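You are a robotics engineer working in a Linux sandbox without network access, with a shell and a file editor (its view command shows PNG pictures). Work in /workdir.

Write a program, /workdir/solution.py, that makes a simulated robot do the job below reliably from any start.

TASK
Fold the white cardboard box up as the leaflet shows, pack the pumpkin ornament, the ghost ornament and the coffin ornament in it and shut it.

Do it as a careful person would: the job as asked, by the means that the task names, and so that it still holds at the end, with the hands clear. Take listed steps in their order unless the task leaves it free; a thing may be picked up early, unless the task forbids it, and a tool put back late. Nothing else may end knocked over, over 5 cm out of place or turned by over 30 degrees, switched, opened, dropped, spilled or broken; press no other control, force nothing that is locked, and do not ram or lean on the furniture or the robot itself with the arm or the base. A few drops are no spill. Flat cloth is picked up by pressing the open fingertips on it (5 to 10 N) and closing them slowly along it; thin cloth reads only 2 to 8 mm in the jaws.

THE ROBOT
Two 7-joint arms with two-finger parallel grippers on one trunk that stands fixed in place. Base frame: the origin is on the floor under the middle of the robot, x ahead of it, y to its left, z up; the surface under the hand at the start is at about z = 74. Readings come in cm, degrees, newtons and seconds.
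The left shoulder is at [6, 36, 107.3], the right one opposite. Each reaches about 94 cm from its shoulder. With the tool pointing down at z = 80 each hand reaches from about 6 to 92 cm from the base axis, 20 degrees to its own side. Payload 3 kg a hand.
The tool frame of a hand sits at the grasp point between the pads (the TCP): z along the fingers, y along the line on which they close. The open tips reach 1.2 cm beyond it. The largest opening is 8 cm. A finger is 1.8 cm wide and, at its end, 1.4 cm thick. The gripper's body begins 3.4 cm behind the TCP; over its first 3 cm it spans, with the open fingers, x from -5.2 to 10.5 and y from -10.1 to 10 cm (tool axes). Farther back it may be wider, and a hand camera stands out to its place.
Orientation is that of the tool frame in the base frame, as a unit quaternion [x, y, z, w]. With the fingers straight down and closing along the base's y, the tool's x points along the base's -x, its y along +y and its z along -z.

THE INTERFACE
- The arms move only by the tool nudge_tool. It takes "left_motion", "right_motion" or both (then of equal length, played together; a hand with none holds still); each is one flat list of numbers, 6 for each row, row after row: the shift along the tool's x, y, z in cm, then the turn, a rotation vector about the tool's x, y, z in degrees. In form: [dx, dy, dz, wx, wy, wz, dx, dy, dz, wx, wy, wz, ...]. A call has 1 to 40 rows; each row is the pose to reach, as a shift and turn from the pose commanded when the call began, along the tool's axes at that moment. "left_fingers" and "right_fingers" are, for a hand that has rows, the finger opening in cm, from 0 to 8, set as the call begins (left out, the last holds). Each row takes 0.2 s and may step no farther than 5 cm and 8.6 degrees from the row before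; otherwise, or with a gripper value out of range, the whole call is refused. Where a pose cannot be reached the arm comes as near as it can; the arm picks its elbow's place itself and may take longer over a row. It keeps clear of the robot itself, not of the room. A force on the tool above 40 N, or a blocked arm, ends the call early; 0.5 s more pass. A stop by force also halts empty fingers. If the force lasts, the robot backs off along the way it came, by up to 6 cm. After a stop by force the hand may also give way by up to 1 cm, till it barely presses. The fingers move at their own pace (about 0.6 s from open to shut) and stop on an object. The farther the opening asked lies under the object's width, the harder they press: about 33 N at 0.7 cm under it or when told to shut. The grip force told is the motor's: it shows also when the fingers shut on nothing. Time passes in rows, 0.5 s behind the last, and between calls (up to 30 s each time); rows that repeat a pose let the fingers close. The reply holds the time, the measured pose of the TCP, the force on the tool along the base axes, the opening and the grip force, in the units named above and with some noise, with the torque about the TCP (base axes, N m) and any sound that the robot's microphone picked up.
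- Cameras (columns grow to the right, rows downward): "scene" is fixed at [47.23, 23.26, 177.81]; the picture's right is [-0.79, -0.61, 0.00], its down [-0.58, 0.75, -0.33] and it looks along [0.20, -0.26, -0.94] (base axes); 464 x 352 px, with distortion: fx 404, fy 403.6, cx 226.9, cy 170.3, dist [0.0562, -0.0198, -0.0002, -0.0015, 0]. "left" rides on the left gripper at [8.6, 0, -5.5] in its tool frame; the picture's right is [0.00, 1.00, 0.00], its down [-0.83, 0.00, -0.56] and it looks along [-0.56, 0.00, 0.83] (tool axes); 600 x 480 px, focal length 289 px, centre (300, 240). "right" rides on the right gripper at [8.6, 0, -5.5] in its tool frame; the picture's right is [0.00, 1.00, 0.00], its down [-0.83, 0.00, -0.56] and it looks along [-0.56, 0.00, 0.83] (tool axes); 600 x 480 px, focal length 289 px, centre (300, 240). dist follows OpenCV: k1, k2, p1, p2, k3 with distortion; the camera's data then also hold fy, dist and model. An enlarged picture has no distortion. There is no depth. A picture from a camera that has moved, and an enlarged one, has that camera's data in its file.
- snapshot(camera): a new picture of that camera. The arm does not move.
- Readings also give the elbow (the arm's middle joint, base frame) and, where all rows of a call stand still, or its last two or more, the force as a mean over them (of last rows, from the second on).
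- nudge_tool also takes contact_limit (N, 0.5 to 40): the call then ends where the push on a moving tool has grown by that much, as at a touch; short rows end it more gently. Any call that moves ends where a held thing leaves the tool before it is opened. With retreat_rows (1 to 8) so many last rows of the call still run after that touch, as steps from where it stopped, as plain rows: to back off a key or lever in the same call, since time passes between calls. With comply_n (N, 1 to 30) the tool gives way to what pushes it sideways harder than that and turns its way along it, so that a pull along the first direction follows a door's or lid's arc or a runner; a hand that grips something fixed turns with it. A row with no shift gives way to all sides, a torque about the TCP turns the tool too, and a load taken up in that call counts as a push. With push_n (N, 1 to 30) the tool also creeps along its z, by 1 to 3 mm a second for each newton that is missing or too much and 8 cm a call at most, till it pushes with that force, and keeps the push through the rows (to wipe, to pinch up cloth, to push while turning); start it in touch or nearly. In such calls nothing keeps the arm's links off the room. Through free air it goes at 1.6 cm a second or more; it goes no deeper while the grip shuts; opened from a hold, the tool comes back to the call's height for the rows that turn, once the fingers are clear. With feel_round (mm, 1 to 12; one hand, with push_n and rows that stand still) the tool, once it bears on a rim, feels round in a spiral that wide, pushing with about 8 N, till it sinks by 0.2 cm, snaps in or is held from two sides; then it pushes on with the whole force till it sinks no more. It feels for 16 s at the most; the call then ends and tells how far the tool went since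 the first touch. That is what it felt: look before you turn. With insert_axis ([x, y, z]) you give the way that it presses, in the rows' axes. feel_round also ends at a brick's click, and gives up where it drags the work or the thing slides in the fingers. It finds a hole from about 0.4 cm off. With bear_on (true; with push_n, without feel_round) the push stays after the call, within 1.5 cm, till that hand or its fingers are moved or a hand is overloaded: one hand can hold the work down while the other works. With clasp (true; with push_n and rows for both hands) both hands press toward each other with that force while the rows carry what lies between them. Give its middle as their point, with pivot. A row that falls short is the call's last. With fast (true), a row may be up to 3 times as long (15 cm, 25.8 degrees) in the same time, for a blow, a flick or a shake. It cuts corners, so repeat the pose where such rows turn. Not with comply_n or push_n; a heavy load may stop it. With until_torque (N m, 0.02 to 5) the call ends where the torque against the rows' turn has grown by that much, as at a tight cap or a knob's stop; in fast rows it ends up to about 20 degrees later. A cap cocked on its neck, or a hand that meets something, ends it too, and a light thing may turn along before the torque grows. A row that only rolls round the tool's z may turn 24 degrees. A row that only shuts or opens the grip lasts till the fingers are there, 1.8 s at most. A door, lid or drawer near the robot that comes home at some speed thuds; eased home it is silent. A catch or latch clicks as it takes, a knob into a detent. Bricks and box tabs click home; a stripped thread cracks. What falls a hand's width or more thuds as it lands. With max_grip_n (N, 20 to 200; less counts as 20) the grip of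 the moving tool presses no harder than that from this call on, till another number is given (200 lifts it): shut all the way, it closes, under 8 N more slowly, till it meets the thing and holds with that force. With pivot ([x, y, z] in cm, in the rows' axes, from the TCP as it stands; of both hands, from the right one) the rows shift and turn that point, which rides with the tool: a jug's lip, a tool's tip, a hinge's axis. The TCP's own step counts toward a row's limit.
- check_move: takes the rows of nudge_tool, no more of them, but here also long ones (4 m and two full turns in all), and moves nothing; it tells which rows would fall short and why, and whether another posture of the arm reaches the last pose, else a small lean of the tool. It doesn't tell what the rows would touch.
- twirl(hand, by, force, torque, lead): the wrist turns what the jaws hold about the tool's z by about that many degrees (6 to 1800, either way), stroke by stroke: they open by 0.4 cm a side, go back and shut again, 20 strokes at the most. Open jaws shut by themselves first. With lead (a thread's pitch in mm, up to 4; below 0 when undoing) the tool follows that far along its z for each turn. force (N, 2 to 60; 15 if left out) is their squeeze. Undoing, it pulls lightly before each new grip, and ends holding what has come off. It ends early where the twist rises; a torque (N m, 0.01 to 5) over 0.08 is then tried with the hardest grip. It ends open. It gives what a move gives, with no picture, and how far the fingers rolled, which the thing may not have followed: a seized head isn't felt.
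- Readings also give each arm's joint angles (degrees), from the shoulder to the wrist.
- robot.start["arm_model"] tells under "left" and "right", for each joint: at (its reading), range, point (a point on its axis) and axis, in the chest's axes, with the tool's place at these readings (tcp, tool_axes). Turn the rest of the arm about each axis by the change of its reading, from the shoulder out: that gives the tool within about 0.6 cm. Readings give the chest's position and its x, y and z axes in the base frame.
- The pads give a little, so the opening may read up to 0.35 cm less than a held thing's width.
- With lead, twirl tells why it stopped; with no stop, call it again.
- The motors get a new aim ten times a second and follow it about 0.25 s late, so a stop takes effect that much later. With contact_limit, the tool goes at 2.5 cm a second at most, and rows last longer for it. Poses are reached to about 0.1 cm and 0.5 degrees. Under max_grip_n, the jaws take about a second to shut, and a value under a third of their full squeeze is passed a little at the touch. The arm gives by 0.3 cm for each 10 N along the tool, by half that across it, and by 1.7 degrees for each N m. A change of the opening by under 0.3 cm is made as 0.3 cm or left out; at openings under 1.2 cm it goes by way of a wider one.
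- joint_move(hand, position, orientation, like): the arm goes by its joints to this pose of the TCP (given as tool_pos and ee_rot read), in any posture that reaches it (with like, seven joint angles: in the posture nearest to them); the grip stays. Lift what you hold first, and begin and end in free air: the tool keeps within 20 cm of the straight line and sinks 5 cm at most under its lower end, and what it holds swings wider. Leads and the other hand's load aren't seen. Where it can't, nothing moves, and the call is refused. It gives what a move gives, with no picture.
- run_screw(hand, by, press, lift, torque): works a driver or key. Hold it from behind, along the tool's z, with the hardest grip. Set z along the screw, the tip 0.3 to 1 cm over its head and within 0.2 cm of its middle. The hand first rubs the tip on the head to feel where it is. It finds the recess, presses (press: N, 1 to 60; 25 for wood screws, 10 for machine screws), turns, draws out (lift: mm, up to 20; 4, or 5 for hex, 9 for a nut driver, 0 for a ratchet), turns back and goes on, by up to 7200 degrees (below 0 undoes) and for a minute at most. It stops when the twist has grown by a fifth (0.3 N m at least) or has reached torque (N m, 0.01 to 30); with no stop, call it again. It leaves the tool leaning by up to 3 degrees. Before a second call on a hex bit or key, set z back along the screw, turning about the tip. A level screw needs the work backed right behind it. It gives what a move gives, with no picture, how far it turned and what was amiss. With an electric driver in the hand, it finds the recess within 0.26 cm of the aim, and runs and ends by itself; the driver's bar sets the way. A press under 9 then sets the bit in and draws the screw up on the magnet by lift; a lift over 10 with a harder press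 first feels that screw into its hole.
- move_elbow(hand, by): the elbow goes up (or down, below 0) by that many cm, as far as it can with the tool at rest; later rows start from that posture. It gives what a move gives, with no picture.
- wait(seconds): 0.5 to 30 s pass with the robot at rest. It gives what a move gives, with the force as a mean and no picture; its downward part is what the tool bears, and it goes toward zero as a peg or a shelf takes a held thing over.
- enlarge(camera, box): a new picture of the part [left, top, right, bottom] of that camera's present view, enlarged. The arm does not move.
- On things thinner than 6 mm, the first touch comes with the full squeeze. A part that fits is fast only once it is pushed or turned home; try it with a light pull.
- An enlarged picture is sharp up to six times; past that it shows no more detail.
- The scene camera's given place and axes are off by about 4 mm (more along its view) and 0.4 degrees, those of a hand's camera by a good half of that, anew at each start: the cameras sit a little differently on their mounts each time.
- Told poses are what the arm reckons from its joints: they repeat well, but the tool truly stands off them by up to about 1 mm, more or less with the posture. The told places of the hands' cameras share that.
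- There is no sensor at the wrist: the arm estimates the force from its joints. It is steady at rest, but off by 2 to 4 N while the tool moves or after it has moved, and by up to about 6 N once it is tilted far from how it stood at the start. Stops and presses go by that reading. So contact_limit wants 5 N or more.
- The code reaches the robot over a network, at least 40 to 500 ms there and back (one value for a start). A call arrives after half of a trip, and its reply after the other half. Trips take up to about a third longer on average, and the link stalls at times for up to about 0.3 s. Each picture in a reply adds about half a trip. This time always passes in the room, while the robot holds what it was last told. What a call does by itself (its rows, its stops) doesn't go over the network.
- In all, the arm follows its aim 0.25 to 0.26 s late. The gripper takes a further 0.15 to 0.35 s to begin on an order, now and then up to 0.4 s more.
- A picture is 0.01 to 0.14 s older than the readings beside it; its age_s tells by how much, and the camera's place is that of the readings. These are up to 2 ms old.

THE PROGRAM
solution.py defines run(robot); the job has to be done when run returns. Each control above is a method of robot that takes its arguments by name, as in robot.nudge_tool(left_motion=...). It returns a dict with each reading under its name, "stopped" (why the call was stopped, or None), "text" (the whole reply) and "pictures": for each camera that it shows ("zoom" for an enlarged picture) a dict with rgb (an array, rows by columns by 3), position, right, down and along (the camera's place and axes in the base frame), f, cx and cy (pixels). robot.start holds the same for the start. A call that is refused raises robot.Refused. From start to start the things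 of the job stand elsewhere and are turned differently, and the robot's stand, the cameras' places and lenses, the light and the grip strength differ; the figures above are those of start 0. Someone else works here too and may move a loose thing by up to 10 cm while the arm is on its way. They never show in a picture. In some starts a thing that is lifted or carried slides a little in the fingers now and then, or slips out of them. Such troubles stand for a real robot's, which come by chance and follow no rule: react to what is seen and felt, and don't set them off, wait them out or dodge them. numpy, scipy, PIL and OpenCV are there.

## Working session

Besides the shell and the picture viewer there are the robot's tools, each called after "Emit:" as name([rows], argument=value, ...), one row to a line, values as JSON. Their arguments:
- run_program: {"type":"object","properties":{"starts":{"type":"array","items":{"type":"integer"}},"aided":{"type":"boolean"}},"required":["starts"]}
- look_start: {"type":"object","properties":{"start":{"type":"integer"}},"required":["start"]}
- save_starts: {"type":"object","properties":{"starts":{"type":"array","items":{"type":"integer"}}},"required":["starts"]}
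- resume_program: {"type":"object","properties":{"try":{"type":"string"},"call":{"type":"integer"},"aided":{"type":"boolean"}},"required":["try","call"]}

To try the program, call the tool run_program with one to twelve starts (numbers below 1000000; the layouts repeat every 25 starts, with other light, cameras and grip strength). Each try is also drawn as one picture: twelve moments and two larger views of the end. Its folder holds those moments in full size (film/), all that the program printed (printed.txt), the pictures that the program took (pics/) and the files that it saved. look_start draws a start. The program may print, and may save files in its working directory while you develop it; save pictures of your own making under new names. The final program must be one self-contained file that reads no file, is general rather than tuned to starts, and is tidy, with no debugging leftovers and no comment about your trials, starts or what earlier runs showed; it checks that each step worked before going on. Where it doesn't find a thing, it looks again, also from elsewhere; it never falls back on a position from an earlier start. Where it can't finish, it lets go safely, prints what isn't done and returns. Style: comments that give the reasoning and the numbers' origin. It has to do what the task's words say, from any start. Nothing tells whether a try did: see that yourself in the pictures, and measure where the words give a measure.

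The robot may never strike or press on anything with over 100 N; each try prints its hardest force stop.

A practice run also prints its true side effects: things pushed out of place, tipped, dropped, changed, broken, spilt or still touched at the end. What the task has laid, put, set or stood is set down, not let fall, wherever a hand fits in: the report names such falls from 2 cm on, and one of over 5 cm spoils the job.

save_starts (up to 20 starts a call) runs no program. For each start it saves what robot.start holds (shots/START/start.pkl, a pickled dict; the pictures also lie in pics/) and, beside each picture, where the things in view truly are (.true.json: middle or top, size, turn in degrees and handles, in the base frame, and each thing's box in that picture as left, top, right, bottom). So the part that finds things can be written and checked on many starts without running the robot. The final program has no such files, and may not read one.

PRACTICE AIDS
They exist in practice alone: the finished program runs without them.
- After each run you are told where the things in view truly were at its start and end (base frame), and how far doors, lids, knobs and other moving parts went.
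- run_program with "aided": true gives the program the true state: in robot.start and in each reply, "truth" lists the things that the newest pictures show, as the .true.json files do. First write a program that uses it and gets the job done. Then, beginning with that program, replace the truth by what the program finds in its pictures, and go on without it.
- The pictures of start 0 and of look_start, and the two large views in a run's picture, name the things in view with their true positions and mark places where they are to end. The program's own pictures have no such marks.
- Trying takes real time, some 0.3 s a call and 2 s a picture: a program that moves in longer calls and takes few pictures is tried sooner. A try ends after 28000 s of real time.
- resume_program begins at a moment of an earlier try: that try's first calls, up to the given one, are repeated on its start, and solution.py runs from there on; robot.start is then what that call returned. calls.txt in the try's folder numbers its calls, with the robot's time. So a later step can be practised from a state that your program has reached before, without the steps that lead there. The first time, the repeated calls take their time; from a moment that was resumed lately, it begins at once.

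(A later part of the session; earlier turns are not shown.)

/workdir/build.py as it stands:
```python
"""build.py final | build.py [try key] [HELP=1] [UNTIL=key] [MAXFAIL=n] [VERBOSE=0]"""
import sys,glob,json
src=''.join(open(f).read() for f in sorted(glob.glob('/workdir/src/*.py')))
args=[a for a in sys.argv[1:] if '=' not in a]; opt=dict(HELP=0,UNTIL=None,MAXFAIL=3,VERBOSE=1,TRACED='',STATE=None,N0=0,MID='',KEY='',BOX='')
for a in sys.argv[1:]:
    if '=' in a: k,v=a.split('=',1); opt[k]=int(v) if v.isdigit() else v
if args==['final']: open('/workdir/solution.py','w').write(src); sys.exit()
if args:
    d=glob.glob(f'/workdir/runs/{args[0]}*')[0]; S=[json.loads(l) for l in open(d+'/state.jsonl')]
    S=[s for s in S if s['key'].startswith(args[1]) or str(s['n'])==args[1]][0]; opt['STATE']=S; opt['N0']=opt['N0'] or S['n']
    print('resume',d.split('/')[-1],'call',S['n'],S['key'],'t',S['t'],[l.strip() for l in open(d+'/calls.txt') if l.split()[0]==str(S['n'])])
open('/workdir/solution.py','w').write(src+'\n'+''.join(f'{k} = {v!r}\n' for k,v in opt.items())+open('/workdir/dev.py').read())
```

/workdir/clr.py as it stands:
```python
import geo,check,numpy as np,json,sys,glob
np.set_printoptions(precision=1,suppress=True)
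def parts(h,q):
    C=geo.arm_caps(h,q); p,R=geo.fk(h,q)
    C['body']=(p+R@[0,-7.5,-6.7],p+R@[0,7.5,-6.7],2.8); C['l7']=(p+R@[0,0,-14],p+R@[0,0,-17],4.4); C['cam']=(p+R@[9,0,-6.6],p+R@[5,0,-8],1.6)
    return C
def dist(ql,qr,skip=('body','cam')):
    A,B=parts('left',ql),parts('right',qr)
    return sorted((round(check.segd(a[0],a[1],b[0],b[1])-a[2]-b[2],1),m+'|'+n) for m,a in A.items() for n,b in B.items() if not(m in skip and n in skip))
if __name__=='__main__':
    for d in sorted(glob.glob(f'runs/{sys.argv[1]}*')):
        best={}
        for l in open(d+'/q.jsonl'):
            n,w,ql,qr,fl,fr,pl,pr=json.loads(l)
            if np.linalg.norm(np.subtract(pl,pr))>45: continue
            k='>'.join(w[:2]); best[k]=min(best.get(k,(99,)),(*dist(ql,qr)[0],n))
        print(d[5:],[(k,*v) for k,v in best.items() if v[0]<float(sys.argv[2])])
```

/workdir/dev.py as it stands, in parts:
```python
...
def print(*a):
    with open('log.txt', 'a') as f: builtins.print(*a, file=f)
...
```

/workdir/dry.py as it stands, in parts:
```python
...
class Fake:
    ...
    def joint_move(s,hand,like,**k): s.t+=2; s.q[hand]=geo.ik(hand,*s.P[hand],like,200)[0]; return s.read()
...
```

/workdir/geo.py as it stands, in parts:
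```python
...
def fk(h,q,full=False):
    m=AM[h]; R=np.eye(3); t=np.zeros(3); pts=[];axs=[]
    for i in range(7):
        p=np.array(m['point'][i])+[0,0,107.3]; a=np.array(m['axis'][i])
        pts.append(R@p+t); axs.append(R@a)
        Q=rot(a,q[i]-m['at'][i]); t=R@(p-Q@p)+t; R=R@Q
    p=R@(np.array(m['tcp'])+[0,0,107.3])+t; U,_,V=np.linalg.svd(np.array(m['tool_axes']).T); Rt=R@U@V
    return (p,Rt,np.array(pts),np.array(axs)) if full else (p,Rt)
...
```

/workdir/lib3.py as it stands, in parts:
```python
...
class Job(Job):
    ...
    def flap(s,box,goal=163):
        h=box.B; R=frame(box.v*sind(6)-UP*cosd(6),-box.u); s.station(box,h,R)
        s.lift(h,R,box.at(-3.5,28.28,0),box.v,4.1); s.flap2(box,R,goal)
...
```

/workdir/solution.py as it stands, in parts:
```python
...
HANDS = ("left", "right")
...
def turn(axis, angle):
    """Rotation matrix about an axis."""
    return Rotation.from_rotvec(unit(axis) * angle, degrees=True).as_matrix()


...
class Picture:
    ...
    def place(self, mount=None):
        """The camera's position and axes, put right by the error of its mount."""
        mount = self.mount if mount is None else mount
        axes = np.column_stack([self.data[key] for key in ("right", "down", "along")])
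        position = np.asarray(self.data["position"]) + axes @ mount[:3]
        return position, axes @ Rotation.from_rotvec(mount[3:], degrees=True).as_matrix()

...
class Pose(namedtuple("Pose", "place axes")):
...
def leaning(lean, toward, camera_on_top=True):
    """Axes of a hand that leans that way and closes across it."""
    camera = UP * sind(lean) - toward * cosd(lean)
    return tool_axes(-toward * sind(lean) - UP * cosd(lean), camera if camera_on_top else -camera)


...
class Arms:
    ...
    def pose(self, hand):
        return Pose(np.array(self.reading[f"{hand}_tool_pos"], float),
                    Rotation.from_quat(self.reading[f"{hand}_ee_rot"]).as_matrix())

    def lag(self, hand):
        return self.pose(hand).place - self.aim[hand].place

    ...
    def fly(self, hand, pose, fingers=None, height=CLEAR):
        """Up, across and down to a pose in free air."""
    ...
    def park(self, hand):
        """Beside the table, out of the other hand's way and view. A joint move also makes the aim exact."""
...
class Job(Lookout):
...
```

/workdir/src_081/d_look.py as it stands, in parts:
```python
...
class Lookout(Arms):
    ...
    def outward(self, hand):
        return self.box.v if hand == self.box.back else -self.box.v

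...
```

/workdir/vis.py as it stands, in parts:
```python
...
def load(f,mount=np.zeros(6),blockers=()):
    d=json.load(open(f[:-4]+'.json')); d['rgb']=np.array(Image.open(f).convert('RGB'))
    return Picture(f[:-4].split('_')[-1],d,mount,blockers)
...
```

Emit:
run_program(starts=[283])

```text
start 283: the program ran to its end; ended at 97 s after 46 calls; force stops 0; side effects: none; picture: runs/084_start283/film.png
truly, at the start (base frame, cm): white cardboard box middle [66.5, 21.2, 74.1], turned 166.0 degrees; pumpkin ornament middle [57.8, -22.3, 75.8], turned -79.0 degrees; white cardboard box inside top [66.5, 21.1, 74.3], turned 166.0 degrees; ghost ornament middle [66.2, -20.7, 75.8], turned -79.0 degrees; coffin ornament middle [74.9, -19.1, 75.8], turned -79.0 degrees; white cardboard box right side middle [56.7, 23.6, 74.1], turned to -0.0 degrees (shut 90.0, open 0.0); white cardboard box back wall middle [64.0, 10.9, 74.1], turned to -0.0 degrees (shut 90.0, open 0.0); white cardboard box front wall middle [69.0, 31.6, 74.1], turned to -0.0 degrees (shut 90.0, open 0.0); white cardboard box right back ear middle [54.2, 13.3, 74.1], turned to 0.0 degrees (shut 90.0, open 0.0); ornament board middle [66.2, -20.7, 74.4], turned -79.0 degrees; white cardboard box right front ear middle [59.2, 34.0, 74.1], turned to -0.0 degrees (shut 90.0, open 0.0); white cardboard box lid flap middle [59.4, -8.3, 74.1], turned to 0.0 degrees (shut 90.0, open 0.0); white cardboard box left side middle [76.3, 18.9, 74.1], turned to -0.0 degrees (shut 90.0, open 0.0); white cardboard box wall top middle [69.6, 34.3, 74.1], turned to -0.0 degrees (shut 90.0, open 0.0); white cardboard box inner wall middle [70.3, 36.9, 74.1], turned to 0.0 degrees (shut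 90.0, open 0.0); white cardboard box left back ear middle [73.8, 8.6, 74.1], turned to 0.0 degrees (shut 90.0, open 0.0)
truly, at the end (base frame, cm): white cardboard box middle [66.5, 21.2, 74.1], turned 166.0 degrees; pumpkin ornament middle [57.8, -22.3, 75.8], turned -79.0 degrees; white cardboard box inside top [66.5, 21.1, 74.3], turned 166.0 degrees; ghost ornament middle [66.2, -20.7, 75.8], turned -79.0 degrees; coffin ornament middle [74.9, -19.1, 75.8], turned -79.0 degrees; white cardboard box right front ear middle [59.2, 34.0, 74.1], turned to -0.0 degrees (shut 90.0, open 0.0); white cardboard box right side middle [56.7, 23.6, 74.1], turned to -0.0 degrees (shut 90.0, open 0.0); white cardboard box wall top middle [69.6, 34.3, 74.1], turned to -0.0 degrees (shut 90.0, open 0.0); white cardboard box right back ear middle [54.2, 13.3, 74.1], turned to 0.0 degrees (shut 90.0, open 0.0); white cardboard box front wall middle [69.0, 31.6, 74.1], turned to -0.0 degrees (shut 90.0, open 0.0); white cardboard box inner wall middle [70.3, 36.9, 74.1], turned to 0.0 degrees (shut 90.0, open 0.0); folded orange t-shirt middle [70.6, 54.6, 77.1], turned -89.0 degrees; ornament board middle [66.2, -20.7, 74.4], turned -79.0 degrees; folded orange t-shirt middle [71.6, 55.0, 75.0], turned -91.0 degrees
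truly, parts that move: white cardboard box right side turns from 90 (shut) to 0 (open) degrees: -0 at the start, -0 to -0 on the way, -0 at the end; white cardboard box back wall turns from 90 (shut) to 0 (open) degrees: -0 at the start, -0 to -0 on the way, -0 at the end; white cardboard box front wall turns from 90 (shut) to 0 (open) degrees: -0 at the start, -0 to -0 on the way, -0 at the end; white cardboard box right back ear turns from 90 (shut) to 0 (open) degrees: 0 at the start, 0 to 0 on the way, 0 at the end; white cardboard box right front ear turns from 90 (shut) to 0 (open) degrees: -0 at the start, -0 to -0 on the way, -0 at the end; white cardboard box lid flap turns from 90 (shut) to 0 (open) degrees: 0 at the start, 0 to 0 on the way, 0 at the end; white cardboard box left side turns from 90 (shut) to 0 (open) degrees: -0 at the start, -0 to -0 on the way, -0 at the end; white cardboard box wall top turns from 90 (shut) to 0 (open) degrees: -0 at the start, -0 to -0 on the way, -0 at the end
37 l [  5.8  14.5 -16.2 120.8  43.   60.5  52.9] [ 21.7  36.7 135.9] [-0. -0.  0.] 25.7 []
  by-2 l [ 41.1  23.3 -54.9 119.4  55.8  69.8  45.4] [ 23.1  30.  134.5] [ 0. -0.  0.] 27.6 []
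  by10 l [  6.3  14.5 -16.7 120.9  43.2  60.4  52.6] [ 21.7  36.6 135.9] [ 0. -0. -0.] 29.5 []
  by-3 l [ 48.9  29.4 -64.6 118.8  61.5  75.   42.6] [ 23.8  26.9 133.1] [-0. -0. -0.] 31.6 []
  by-3 l [ 55.5  40.  -74.9 118.   69.7  84.   39.3] [ 25.   22.4 130.1] [ 0. -0. -0.] 33.0 []
  by20 l [ 23.   16.7 -34.6 120.4  48.   63.6  49.7] [ 22.2  34.2 135.6] [-0.1  0.   0. ] 34.9 []
at3 l [ 24.5  20.4   2.7 114.3  42.8  39.1 -95.7] [ 22.9  27.9 134. ] [-0.  0.  0.] 40.5 []
  by-2 l [-17.1  28.2  46.8 116.8  13.3  31.  -76.8] [ 26.8  36.1 132.5] [-0. -0. -0.] 42.5 []
  by10 l [ 14.5  20.8  13.4 114.8  38.3  37.1 -93. ] [ 23.7  29.5 134. ] [-0. -0.  0.] 44.3 []
  by-3 l [-23.1  31.7  53.  117.    5.1  30.3 -71.5] [ 27.8  38.1 131.6] [-0.  -0.  -0.1] 46.2 []
  by-3 l [-33.2  41.7  63.8 116.5 -16.6  31.5 -56.8] [ 29.9  42.8 128.5] [ 0.  0. -0.] 47.7 []
  by20 l [ 11.   21.2  17.  115.   36.5  36.5 -91.9] [ 24.   30.  133.9] [ 0. -0. -0.] 49.9 []
park l [ 26.4 -43.5 -37.8 162.1 -29.7  58.4  13.6] [ -7.   48.1 134.7] [-0.  0. -0.] 60.8 []
at37 r [ 10.7  15.  -21.3 120.6  44.2  61.3  52.3] [ 21.9 -36.1 135.8] [-0. -0. -0.] 64.0 []
  by-2 r [ 42.9  24.4 -57.  119.2  56.8  70.7  45.1] [ 23.3 -29.4 134.2] [0.1 0.  0. ] 65.9 []
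  by10 r [ 19.4  16.  -30.6 120.5  46.7  62.7  50.6] [ 22.1 -34.8 135.7] [-0.  -0.1  0. ] 67.6 []
  by-3 r [ 50.1  30.7 -66.3 118.7  62.4  76.1  42.3] [ 24.  -26.3 132.8] [-0.  0. -0.] 69.4 []
  by-3 r [ 55.9  41.3 -75.7 117.8  70.5  85.   39.1] [ 25.2 -21.9 129.7] [ 0.   0.1 -0. ] 70.8 []
  by20 r [ 34.3  20.1 -47.  119.8  52.2  66.9  47.4] [ 22.7 -31.9 135.1] [-0.  -0.1 -0.1] 72.5 []
at3 r [ 35.5  20.8  -9.3 113.7  48.   41.6 -98.5] [ 22.1 -26.1 133.9] [ 0.1 -0.   0. ] 78.1 []
  by-2 r [  66.5   27.7  -44.3  112.1   63.8   51.9 -105.7] [ 19.2 -20.  132.5] [0. 0. 0.] 79.9 []
  by10 r [ 37.8  20.9 -11.7 113.7  49.1  42.  -98.9] [ 21.9 -25.8 133.9] [ 0.  -0.   0.1] 81.7 []
  by-3 r [  75.2   33.   -55.3  111.6   70.2   57.4 -108. ] [ 18.  -17.3 131.2] [-0. -0.  0.] 83.7 []
  by-3 r [  82.5   41.1  -66.   111.1   78.    65.1 -110. ] [ 16.5 -13.9 128.9] [-0. -0. -0.] 85.1 []
  by20 r [  59.5   25.   -36.   112.6   59.6   48.6 -104. ] [ 20.  -21.7 133.1] [ 0. -0. -0.] 86.8 []
park r [ 21.6 -41.2 -33.  162.4 -25.4  56.5  10.3] [ -6.9 -45.9 135.6] [ 0. -0. -0.] 96.5 []
```

```bash
cd /workdir && head -9 runs/084_start283/printed.txt; python3 - <<'E'
import pickle,numpy as np
np.set_printoptions(precision=2,suppress=True,linewidth=200)
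S=pickle.load(open('shots/0/start.pkl','rb'))
for h in ('left','right'):
    for k,v in S['arm_model'][h].items(): print(h,k,np.array(v).tolist())
print({k:v for k,v in S.items() if 'chest' in k}); print([k for k in S['arm_model']])
E
cat > x6.py <<'E'

np.set_printoptions(precision=1, suppress=True, linewidth=200)
def links(model, joints):
    matrix, offset, points, axes = np.eye(3), np.zeros(3), [], []
    for point, axis, change in zip(np.array(model["point"]), np.array(model["axis"]), joints - np.array(model["at"])):
        points.append(matrix @ point + offset); axes.append(matrix @ axis)
        spin = turn(axis, change)
        matrix, offset = matrix @ spin, matrix @ (point - spin @ point) + offset
    return Pose(matrix @ model["tcp"] + offset, matrix @ np.array(model["tool_axes"]).T), np.array(points)
def run(robot):
    j = Job(robot)
    def show(t, h): print(t, h[0], np.array(j.reading[h + '_joint angles']), np.array(j.reading[h + '_elbow']), np.round(j.lag(h), 2), j.reading['t'])
    def solve(h, q3):
        m = robot.start['arm_model'][h]; q0 = np.array(j.reading[h + '_joint angles']); goal = links(m, q0)[0]
        def res(q):
            p = links(m, q)[0]
            return np.r_[p.place - goal.place, 20 * (p.axes - goal.axes).ravel(), 0.1 * (q[2] - q3)]
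        return least_squares(res, q0).x
    def to(h, q3):
        like = solve(h, q3); pose = j.aim[h]
        j.reading = robot.joint_move(hand=h, position=pose.place.tolist(), orientation=Rotation.from_matrix(pose.axes).as_quat().tolist(), like=like.tolist())
        print('   like', like); show('   got ', h)
    for h in HANDS:
        j.park(h); show('park', h)
        to(h, 0); to(h, 20); to(h, 0)
    for h, s in (('left', 1), ('right', -1)):
        for y, axes in ((37, leaning(33, np.array([0, s, 0.]))), (3, leaning(30, np.array([0, s, 0.]), False))):
            j.fly(h, Pose(np.array([61, y * s, 94.5]), axes)); show(f'at{y}', h)
            to(h, 0); to(h, 40); to(h, 15)
        j.park(h); show('park', h)
E
python3 build.py final && cat x6.py >> solution.py
```

```text
park l [ 26.4 -43.4 -37.8 162.  -29.6  58.4  13.7] [ -6.9  48.1 134.7] [ 0.  0. -0.] 7.3 []
  by10 l [  4.1 -36.6 -14.7 163.4 -10.9  52.9  -1. ] [ -6.2  39.  137.4] [-0.  0. -0.] 8.9 []
  by-1 l [ 12.  -38.2 -23.1 163.  -17.4  54.1   4.1] [ -6.6  42.  136.8] [ 0.  0. -0.] 10.2 []
  by10 l [  4.2 -36.7 -14.8 163.4 -11.   52.9  -0.9] [ -6.3  39.  137.4] [-0. -0. -0.] 11.5 []
park r [ 21.9 -41.5 -33.4 162.5 -25.8  56.6  10.5] [ -6.9 -46.1 135.5] [-0.  -0.1  0. ] 18.6 []
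  by10 r [  8.3 -37.4 -19.2 163.3 -14.4  53.3   1.6] [ -6.5 -40.6 137.1] [0. 0. 0.] 20.0 []
  by-1 r [ 13.5 -38.6 -24.5 163.  -18.6  54.3   4.9] [ -6.7 -42.6 136.7] [0.  0.  0.1] 21.2 []
  by10 r [  8.2 -37.4 -19.  163.3 -14.3  53.3   1.5] [ -6.5 -40.5 137.1] [0. 0. 0.] 22.5 []
at37 l [  5.8  14.5 -16.2 120.8  43.   60.5  52.9] [ 21.7  36.7 135.9] [-0. -0.  0.] 25.7 []
left at [7.45, -13.23, 8.09, 139.0, 2.3, 54.17, 13.97]
left range [[-164.0, 164.0], [-99.0, 99.0], [-164.0, 164.0], [6.0, 174.0], [-164.0, 164.0], [-33.0, 179.0], [-209.0, 119.0]]
left point [[6.0, 36.0, 0.0], [6.0, 36.0, 0.0], [-1.17, 36.94, 30.76], [6.56, 34.75, 32.63], [41.36, 25.74, 16.81], [41.36, 25.74, 16.81], [49.89, 23.62, 6.1]]
left axis [[0.0, 0.0, -1.0], [0.1296, 0.9916, 0.0], [0.227, -0.0297, -0.9735], [0.2642, 0.9639, 0.0322], [-0.7863, 0.196, 0.586], [0.2416, 0.9704, -0.0002], [0.0007, 0.0001, 1.0]]
left slides [False, False, False, False, False, False, False]
left tcp [49.89, 23.62, -3.9]
left tool_axes [[-1.0, 0.0002, 0.0007], [0.0002, 1.0, -0.0001], [-0.0007, -0.0001, -1.0]]
right at [14.28, -9.37, 5.63, 129.64, 1.07, 59.68, 19.29]
right range [[-164.0, 164.0], [-99.0, 99.0], [-164.0, 164.0], [6.0, 174.0], [-164.0, 164.0], [-33.0, 179.0], [-209.0, 119.0]]
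right point [[6.0, -36.0, 0.0], [6.0, -36.0, 0.0], [1.01, -37.27, 31.18], [8.66, -34.49, 32.52], [43.83, -22.01, 20.26], [43.83, -22.01, 20.26], [52.14, -19.1, 9.56]]
right axis [[0.0, 0.0, 1.0], [-0.2466, 0.9691, 0.0], [-0.1578, -0.0402, 0.9866], [-0.3393, 0.9405, -0.016], [0.8148, 0.2854, -0.5046], [-0.3304, 0.9438, 0.0002], [0.0001, 0.0003, -1.0]]
right slides [False, False, False, False, False, False, False]
right tcp [52.14, -19.1, -0.44]
right tool_axes [[-1.0, -0.0001, -0.0001], [-0.0001, 1.0, 0.0003], [0.0001, 0.0003, -1.0]]
{'chest position': [-0.01, 0.0, 107.31], 'chest axes': [[1.0, 0.0, 0.0], [0.0, 1.0, 0.0], [0.0, 0.0, 1.0]]}
['left', 'right']
```

Emit:
run_program(starts=[283])

```text
start 283: the program ran to its end; ended at 87 s after 38 calls; force stops 0; side effects: none; picture: runs/085_start283/film.png
truly, at the start (base frame, cm): white cardboard box middle [66.5, 21.2, 74.1], turned 166.0 degrees; pumpkin ornament middle [57.8, -22.3, 75.8], turned -79.0 degrees; white cardboard box inside top [66.5, 21.1, 74.3], turned 166.0 degrees; ghost ornament middle [66.2, -20.7, 75.8], turned -79.0 degrees; coffin ornament middle [74.9, -19.1, 75.8], turned -79.0 degrees; white cardboard box right side middle [56.7, 23.6, 74.1], turned to -0.0 degrees (shut 90.0, open 0.0); white cardboard box back wall middle [64.0, 10.9, 74.1], turned to -0.0 degrees (shut 90.0, open 0.0); white cardboard box front wall middle [69.0, 31.6, 74.1], turned to -0.0 degrees (shut 90.0, open 0.0); white cardboard box right back ear middle [54.2, 13.3, 74.1], turned to 0.0 degrees (shut 90.0, open 0.0); ornament board middle [66.2, -20.7, 74.4], turned -79.0 degrees; white cardboard box right front ear middle [59.2, 34.0, 74.1], turned to -0.0 degrees (shut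 90.0, open 0.0); white cardboard box lid flap middle [59.4, -8.3, 74.1], turned to 0.0 degrees (shut 90.0, open 0.0); white cardboard box left side middle [76.3, 18.9, 74.1], turned to -0.0 degrees (shut 90.0, open 0.0); white cardboard box wall top middle [69.6, 34.3, 74.1], turned to -0.0 degrees (shut 90.0, open 0.0); white cardboard box inner wall middle [70.3, 36.9, 74.1], turned to 0.0 degrees (shut 90.0, open 0.0); white cardboard box left back ear middle [73.8, 8.6, 74.1], turned to 0.0 degrees (shut 90.0, open 0.0)
truly, at the end (base frame, cm): white cardboard box middle [66.5, 21.2, 74.1], turned 166.0 degrees; pumpkin ornament middle [57.8, -22.3, 75.8], turned -79.0 degrees; white cardboard box inside top [66.5, 21.1, 74.3], turned 166.0 degrees; ghost ornament middle [66.2, -20.7, 75.8], turned -79.0 degrees; coffin ornament middle [74.9, -19.1, 75.8], turned -79.0 degrees; white cardboard box right front ear middle [59.2, 34.0, 74.1], turned to -0.0 degrees (shut 90.0, open 0.0); white cardboard box right side middle [56.7, 23.6, 74.1], turned to -0.0 degrees (shut 90.0, open 0.0); white cardboard box wall top middle [69.6, 34.3, 74.1], turned to -0.0 degrees (shut 90.0, open 0.0); white cardboard box right back ear middle [54.2, 13.3, 74.1], turned to 0.0 degrees (shut 90.0, open 0.0); white cardboard box front wall middle [69.0, 31.6, 74.1], turned to -0.0 degrees (shut 90.0, open 0.0); white cardboard box inner wall middle [70.3, 36.9, 74.1], turned to 0.0 degrees (shut 90.0, open 0.0); folded orange t-shirt middle [70.6, 54.6, 77.1], turned -89.0 degrees; ornament board middle [66.2, -20.7, 74.4], turned -79.0 degrees; folded orange t-shirt middle [71.6, 55.0, 75.0], turned -91.0 degrees
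truly, parts that move: white cardboard box right side turns from 90 (shut) to 0 (open) degrees: -0 at the start, -0 to -0 on the way, -0 at the end; white cardboard box back wall turns from 90 (shut) to 0 (open) degrees: -0 at the start, -0 to -0 on the way, -0 at the end; white cardboard box front wall turns from 90 (shut) to 0 (open) degrees: -0 at the start, -0 to -0 on the way, -0 at the end; white cardboard box right back ear turns from 90 (shut) to 0 (open) degrees: 0 at the start, 0 to 0 on the way, 0 at the end; white cardboard box right front ear turns from 90 (shut) to 0 (open) degrees: -0 at the start, -0 to -0 on the way, -0 at the end; white cardboard box lid flap turns from 90 (shut) to 0 (open) degrees: 0 at the start, 0 to 0 on the way, 0 at the end; white cardboard box left side turns from 90 (shut) to 0 (open) degrees: -0 at the start, -0 to -0 on the way, -0 at the end; white cardboard box wall top turns from 90 (shut) to 0 (open) degrees: -0 at the start, -0 to -0 on the way, -0 at the end
 163.3  13.9  53.2 -20.3] [ -4.3 -27.8 137.2] [ 0.  0. -0.] 23.1
   like [ -9.5 -35.7  -0.  163.6  -0.1  51.9  -9.5]
   got  r [ -9.2 -35.7  -0.4 163.7  -0.3  51.9  -9.3] [ -5.6 -34.2 137.8] [-0.  0.  0.] 24.7
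at37 l [-10.2  14.    0.6 121.1  39.1  58.1  55.5] [ 21.4  38.7 136. ] [ 0.1  0.  -0.1] 27.9
   like [ -9.6  14.   -0.  121.1  39.2  58.2  55.4]
   got  l [-10.2  13.9   0.6 121.3  39.1  58.   55.2] [ 21.4  38.7 136. ] [ 0.  0. -0.] 29.0
   like [-47.8  17.6  40.  122.4  27.3  52.7  62.9]
   got  l [-45.7  16.8  37.9 122.6  28.3  52.7  62.2] [ 20.4  43.5 135.7] [-0.  0. -0.] 31.1
   like [-23.8  14.   15.  121.9  35.6  55.8  57.4]
   got  l [-23.3  14.1  14.4 121.8  35.9  56.   57.2] [ 21.   40.2 136. ] [ 0. -0. -0.] 32.8
at3 l [-23.9  32.1  53.8 117.2   4.3  30.1 -71.1] [ 27.8  38.4 131.5] [-0.1  0.   0. ] 38.4
   like [ 26.9  20.4   0.  114.4  44.5  39.5 -96.8]
   got  l [ 25.2  20.4   2.  114.4  43.1  39.1 -95.7] [ 22.8  27.8 134.1] [-0.  -0.1  0. ] 40.9
   like [-10.6  25.5  40.  116.4  20.5  32.1 -81.6]
   got  l [-11.1  25.7  40.4 116.4  20.7  32.1 -82.1] [ 26.   34.5 133.1] [0.1 0.1 0. ] 43.0
   like [ 12.9  21.   15.  115.   37.6  36.8 -92.8]
   got  l [ 12.1  21.   15.9 114.9  36.5  36.7 -91.9] [ 23.8  29.9 134. ] [-0.   0.   0.1] 44.7
park l [ 26.1 -43.4 -37.5 162.2 -29.4  58.2  13.4] [ -7.   48.  134.8] [ 0.  -0.1  0. ] 55.5
at37 r [-10.4  13.8   0.9 121.5  39.3  57.8  55.2] [ 21.3 -38.7 136. ] [ 0.  0. -0.] 58.9
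   like [ -9.5  13.8   0.  121.5  39.5  57.9  55.1]
   got  r [-10.4  13.7   0.9 121.5  39.2  57.8  55.2] [ 21.3 -38.7 136. ] [0. 0. 0.] 60.0
   like [-47.8  17.3  40.  122.6  27.6  52.6  62.8]
   got  r [-45.   16.8  37.1 122.5  28.6  53.   62. ] [ 20.4 -43.4 135.7] [ 0. -0.  0.] 62.0
   like [-23.9  14.2  15.  121.8  35.6  56.   57.4]
   got  r [-22.8  14.1  13.8 121.7  36.2  56.3  57. ] [ 21.  -40.2 136. ] [-0.   0.1  0. ] 63.7
at3 r [-23.8  32.2  53.8 117.    4.2  30.2 -71. ] [ 27.8 -38.4 131.5] [0.  0.  0.1] 69.3
   like [ 27.   20.4   0.  114.2  44.5  39.6 -96.7]
   got  r [ 25.6  20.4   1.5 114.3  43.2  39.5 -95.6] [ 22.8 -27.7 134.1] [-0.1  0.   0.1] 71.8
   like [-10.6  25.5  40.  116.3  20.5  32.4 -81.5]
   got  r [-10.8  25.6  40.3 116.4  20.5  31.9 -81.7] [ 26.  -34.4 133.1] [0. 0. 0.] 74.0
   like [ 13.1  20.9  15.  115.   37.3  36.5 -92.4]
   got  r [ 12.2  21.   15.8 115.1  37.4  36.5 -92.7] [ 23.8 -29.9 134. ] [-0.  0.  0.] 75.7
park r [ 22.  -41.4 -33.3 162.4 -25.9  56.8  10.7] [ -6.9 -46.1 135.6] [0. 0. 0.] 86.5
```

```bash
cd /workdir && head -22 runs/085_start283/printed.txt
```

```text
park l [ 26.5 -43.4 -37.8 162.1 -29.7  58.4  13.8] [ -6.9  48.1 134.7] [-0. -0. -0.] 7.3
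   like [ -9.5 -35.7  -0.  163.6  -0.1  52.1  -9.4]
   got  l [ -9.1 -35.7  -0.5 163.6  -0.5  52.1  -9.1] [ -5.6  34.2 137.8] [-0.  0.  0.] 9.4
   like [-28.3 -37.6  20.  163.2  14.9  53.6 -21. ]
   got  l [-26.7 -37.2  18.5 163.2  13.7  53.3 -20. ] [ -4.3  27.9 137.2] [ 0. -0.  0.] 11.0
   like [ -9.4 -35.6  -0.  163.5  -0.1  52.1  -9.3]
   got  l [ -9.1 -35.7  -0.5 163.6  -0.5  52.1  -9.1] [ -5.6  34.2 137.8] [0. 0. 0.] 12.5
park r [ 21.9 -41.5 -33.3 162.6 -25.8  56.7  10.6] [ -7.  -46.1 135.5] [-0.  0.  0.] 19.7
   like [ -9.5 -35.8   0.  163.7   0.   52.1  -9.5]
   got  r [ -9.5 -35.8  -0.1 163.6  -0.1  52.   -9.5] [ -5.6 -34.1 137.8] [0. 0. 0.] 21.6
   like [-28.3 -37.7  20.  163.2  15.1  53.5 -21.3]
   got  r [-26.9 -37.3  18.6 163.3  13.9  53.2 -20.3] [ -4.3 -27.8 137.2] [ 0.  0. -0.] 23.1
   like [ -9.5 -35.7  -0.  163.6  -0.1  51.9  -9.5]
   got  r [ -9.2 -35.7  -0.4 163.7  -0.3  51.9  -9.3] [ -5.6 -34.2 137.8] [-0.  0.  0.] 24.7
at37 l [-10.2  14.    0.6 121.1  39.1  58.1  55.5] [ 21.4  38.7 136. ] [ 0.1  0.  -0.1] 27.9
   like [ -9.6  14.   -0.  121.1  39.2  58.2  55.4]
   got  l [-10.2  13.9   0.6 121.3  39.1  58.   55.2] [ 21.4  38.7 136. ] [ 0.  0. -0.] 29.0
   like [-47.8  17.6  40.  122.4  27.3  52.7  62.9]
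   got  l [-45.7  16.8  37.9 122.6  28.3  52.7  62.2] [ 20.4  43.5 135.7] [-0.  0. -0.] 31.1
   like [-23.8  14.   15.  121.9  35.6  55.8  57.4]
   got  l [-23.3  14.1  14.4 121.8  35.9  56.   57.2] [ 21.   40.2 136. ] [ 0. -0. -0.] 32.8
at3 l [-23.9  32.1  53.8 117.2   4.3  30.1 -71.1] [ 27.8  38.4 131.5] [-0.1  0.   0. ] 38.4
```

```bash
cd /workdir
cat > /tmp/c3.py <<'E'
import sys,glob,json,numpy as np
sys.path.insert(0,'/workdir')
import clr,geo
from scipy.optimize import least_squares
np.set_printoptions(precision=0,suppress=True,linewidth=250)
def swing(h,q,j3):
    p,R=geo.fk(h,q)
    def res(x):
        a,B=geo.fk(h,x); return np.r_[a-p,20*(B-R).ravel(),(x[2]-j3)/10]
    return least_squares(res,q).x
def row(d,n):
    for l in open(f'runs/{d}/q.jsonl'):
        r=json.loads(l)
        if r[0]==n: return np.array(r[2]),np.array(r[3])
for d,n in (('083_start283',259),('081_start270',254),('083_start292',323)):
    ql,qr=row(d,n); print(d,n,ql,qr)
    L={a:swing('left',ql,a) for a in (-45,-30,-10,10,30,50)}; R={b:swing('right',qr,b) for b in (0,15,30,45,60)}
    for a,x in L.items():
        print(f' L{a:4d}',x,[f"{min(v for v,k in clr.dist(x,y) if 'body' not in k and 'cam' not in k):.1f}" for y in R.values()])
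    print(' R',*R.values())
E
python3 /tmp/c3.py; cat ed.py
```

```text
083_start283 259 [ 38.  31. -23. 134.  35.  21. -14.] [ 13.  64.  35.  85. -15.  23. -52.]
 L -45 [ 61.  41. -45. 131.  61.  32. -30.] ['-2.9', '-1.3', '1.6', '4.7', '5.0']
 L -30 [ 46.  33. -30. 133.  44.  23. -20.] ['-1.6', '-0.2', '2.6', '5.8', '6.7']
 L -10 [ 22.  28. -10. 135.  17.  17.  -1.] ['1.5', '2.7', '5.4', '8.5', '9.3']
 L  10 [ -3.  28.  10. 135. -15.  17.  23.] ['5.7', '6.9', '9.3', '9.3', '9.3']
 L  30 [-26.  33.  30. 133. -43.  23.  42.] ['7.0', '8.7', '9.3', '9.3', '9.3']
 L  50 [-47.  45.  50. 130. -65.  36.  55.] ['7.0', '8.7', '9.3', '9.3', '9.3']
 R [ 43.  56.   0.  83.  45.  30. -86.] [ 31.  57.  15.  85.  25.  24. -75.] [ 17.  61.  30.  86.  -4.  22. -58.] [  5.  70.  45.  84. -36.  27. -40.] [ -3.  82.  60.  81. -61.  36. -29.]
081_start270 254 [  31.   38.  -11.  115.   69.   36. -126.] [ 30.  42.   7. 108.  -9.  31.  42.]
 L -45 [  61.   49.  -45.  114.   89.   56. -131.] ['2.4', '2.4', '2.4', '2.4', '2.4']
 L -30 [  48.   42.  -30.  114.   80.   45. -130.] ['2.4', '2.4', '2.4', '2.4', '2.4']
 L -10 [  30.   38.  -10.  115.   68.   35. -126.] ['2.5', '2.5', '2.5', '2.5', '2.5']
 L  10 [  11.   37.   10.  117.   54.   26. -119.] ['2.9', '2.9', '2.9', '2.9', '2.9']
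 L  30 [ -10.   42.   30.  120.   29.   18. -104.] ['4.6', '4.6', '4.6', '4.6', '4.6']
 L  50 [-36.  59.  50. 119. -39.  20. -55.] ['9.3', '9.3', '9.3', '9.3', '9.3']
 R [ 37.  41.  -0. 108.   0.  31.  36.] [ 22.  43.  15. 107. -19.  32.  48.] [  8.  47.  30. 106. -37.  37.  59.] [ -5.  55.  45. 104. -55.  45.  68.] [-16.  68.  60. 102. -72.  58.  74.]
083_start292 323 [ 40.  39. -30. 117.  36.  32. -14.] [ 3. 42. 40. 96. 27. 28. 98.]
 L -45 [ 54.  47. -45. 115.  53.  40. -24.] ['5.7', '5.7', '5.8', '6.4', '8.5']
 L -30 [ 40.  39. -30. 117.  36.  32. -14.] ['8.3', '8.4', '8.6', '9.4', '10.9']
 L -10 [ 19.  34. -10. 119.  13.  27.   2.] ['12.4', '12.5', '12.8', '13.5', '13.6']
 L  10 [ -3.  34.  10. 119. -12.  27.  18.] ['16.4', '16.4', '16.4', '16.4', '16.4']
 L  30 [-24.  39.  30. 117. -36.  32.  34.] ['16.4', '16.4', '16.4', '16.4', '16.4']
 L  50 [-42.  50.  50. 115. -58.  43.  47.] ['16.4', '16.4', '16.4', '16.4', '16.4']
 R [35. 35. -0. 92. 61. 41. 81.] [23. 36. 15. 93. 51. 36. 85.] [11. 39. 30. 94. 38. 31. 91.] [ -1.  45.  45.  96.  19.  27. 102.] [-13.  56.  60.  96. -13.  26. 122.]
class Ed:
    def __init__(s,f): s.f='/workdir/src/'+f; s.s=open(s.f).read()
    def __call__(s,a,b):
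        assert s.s.count(a)==1,(a,s.s.count(a)); s.s=s.s.replace(a,b); open(s.f,'w').write(s.s)
A,V,M,L,J=[lambda a,b,f=f: Ed(f)(a,b) for f in ('a_model.py','b_vision.py','c_motion.py','d_look.py','e_job.py')]
```

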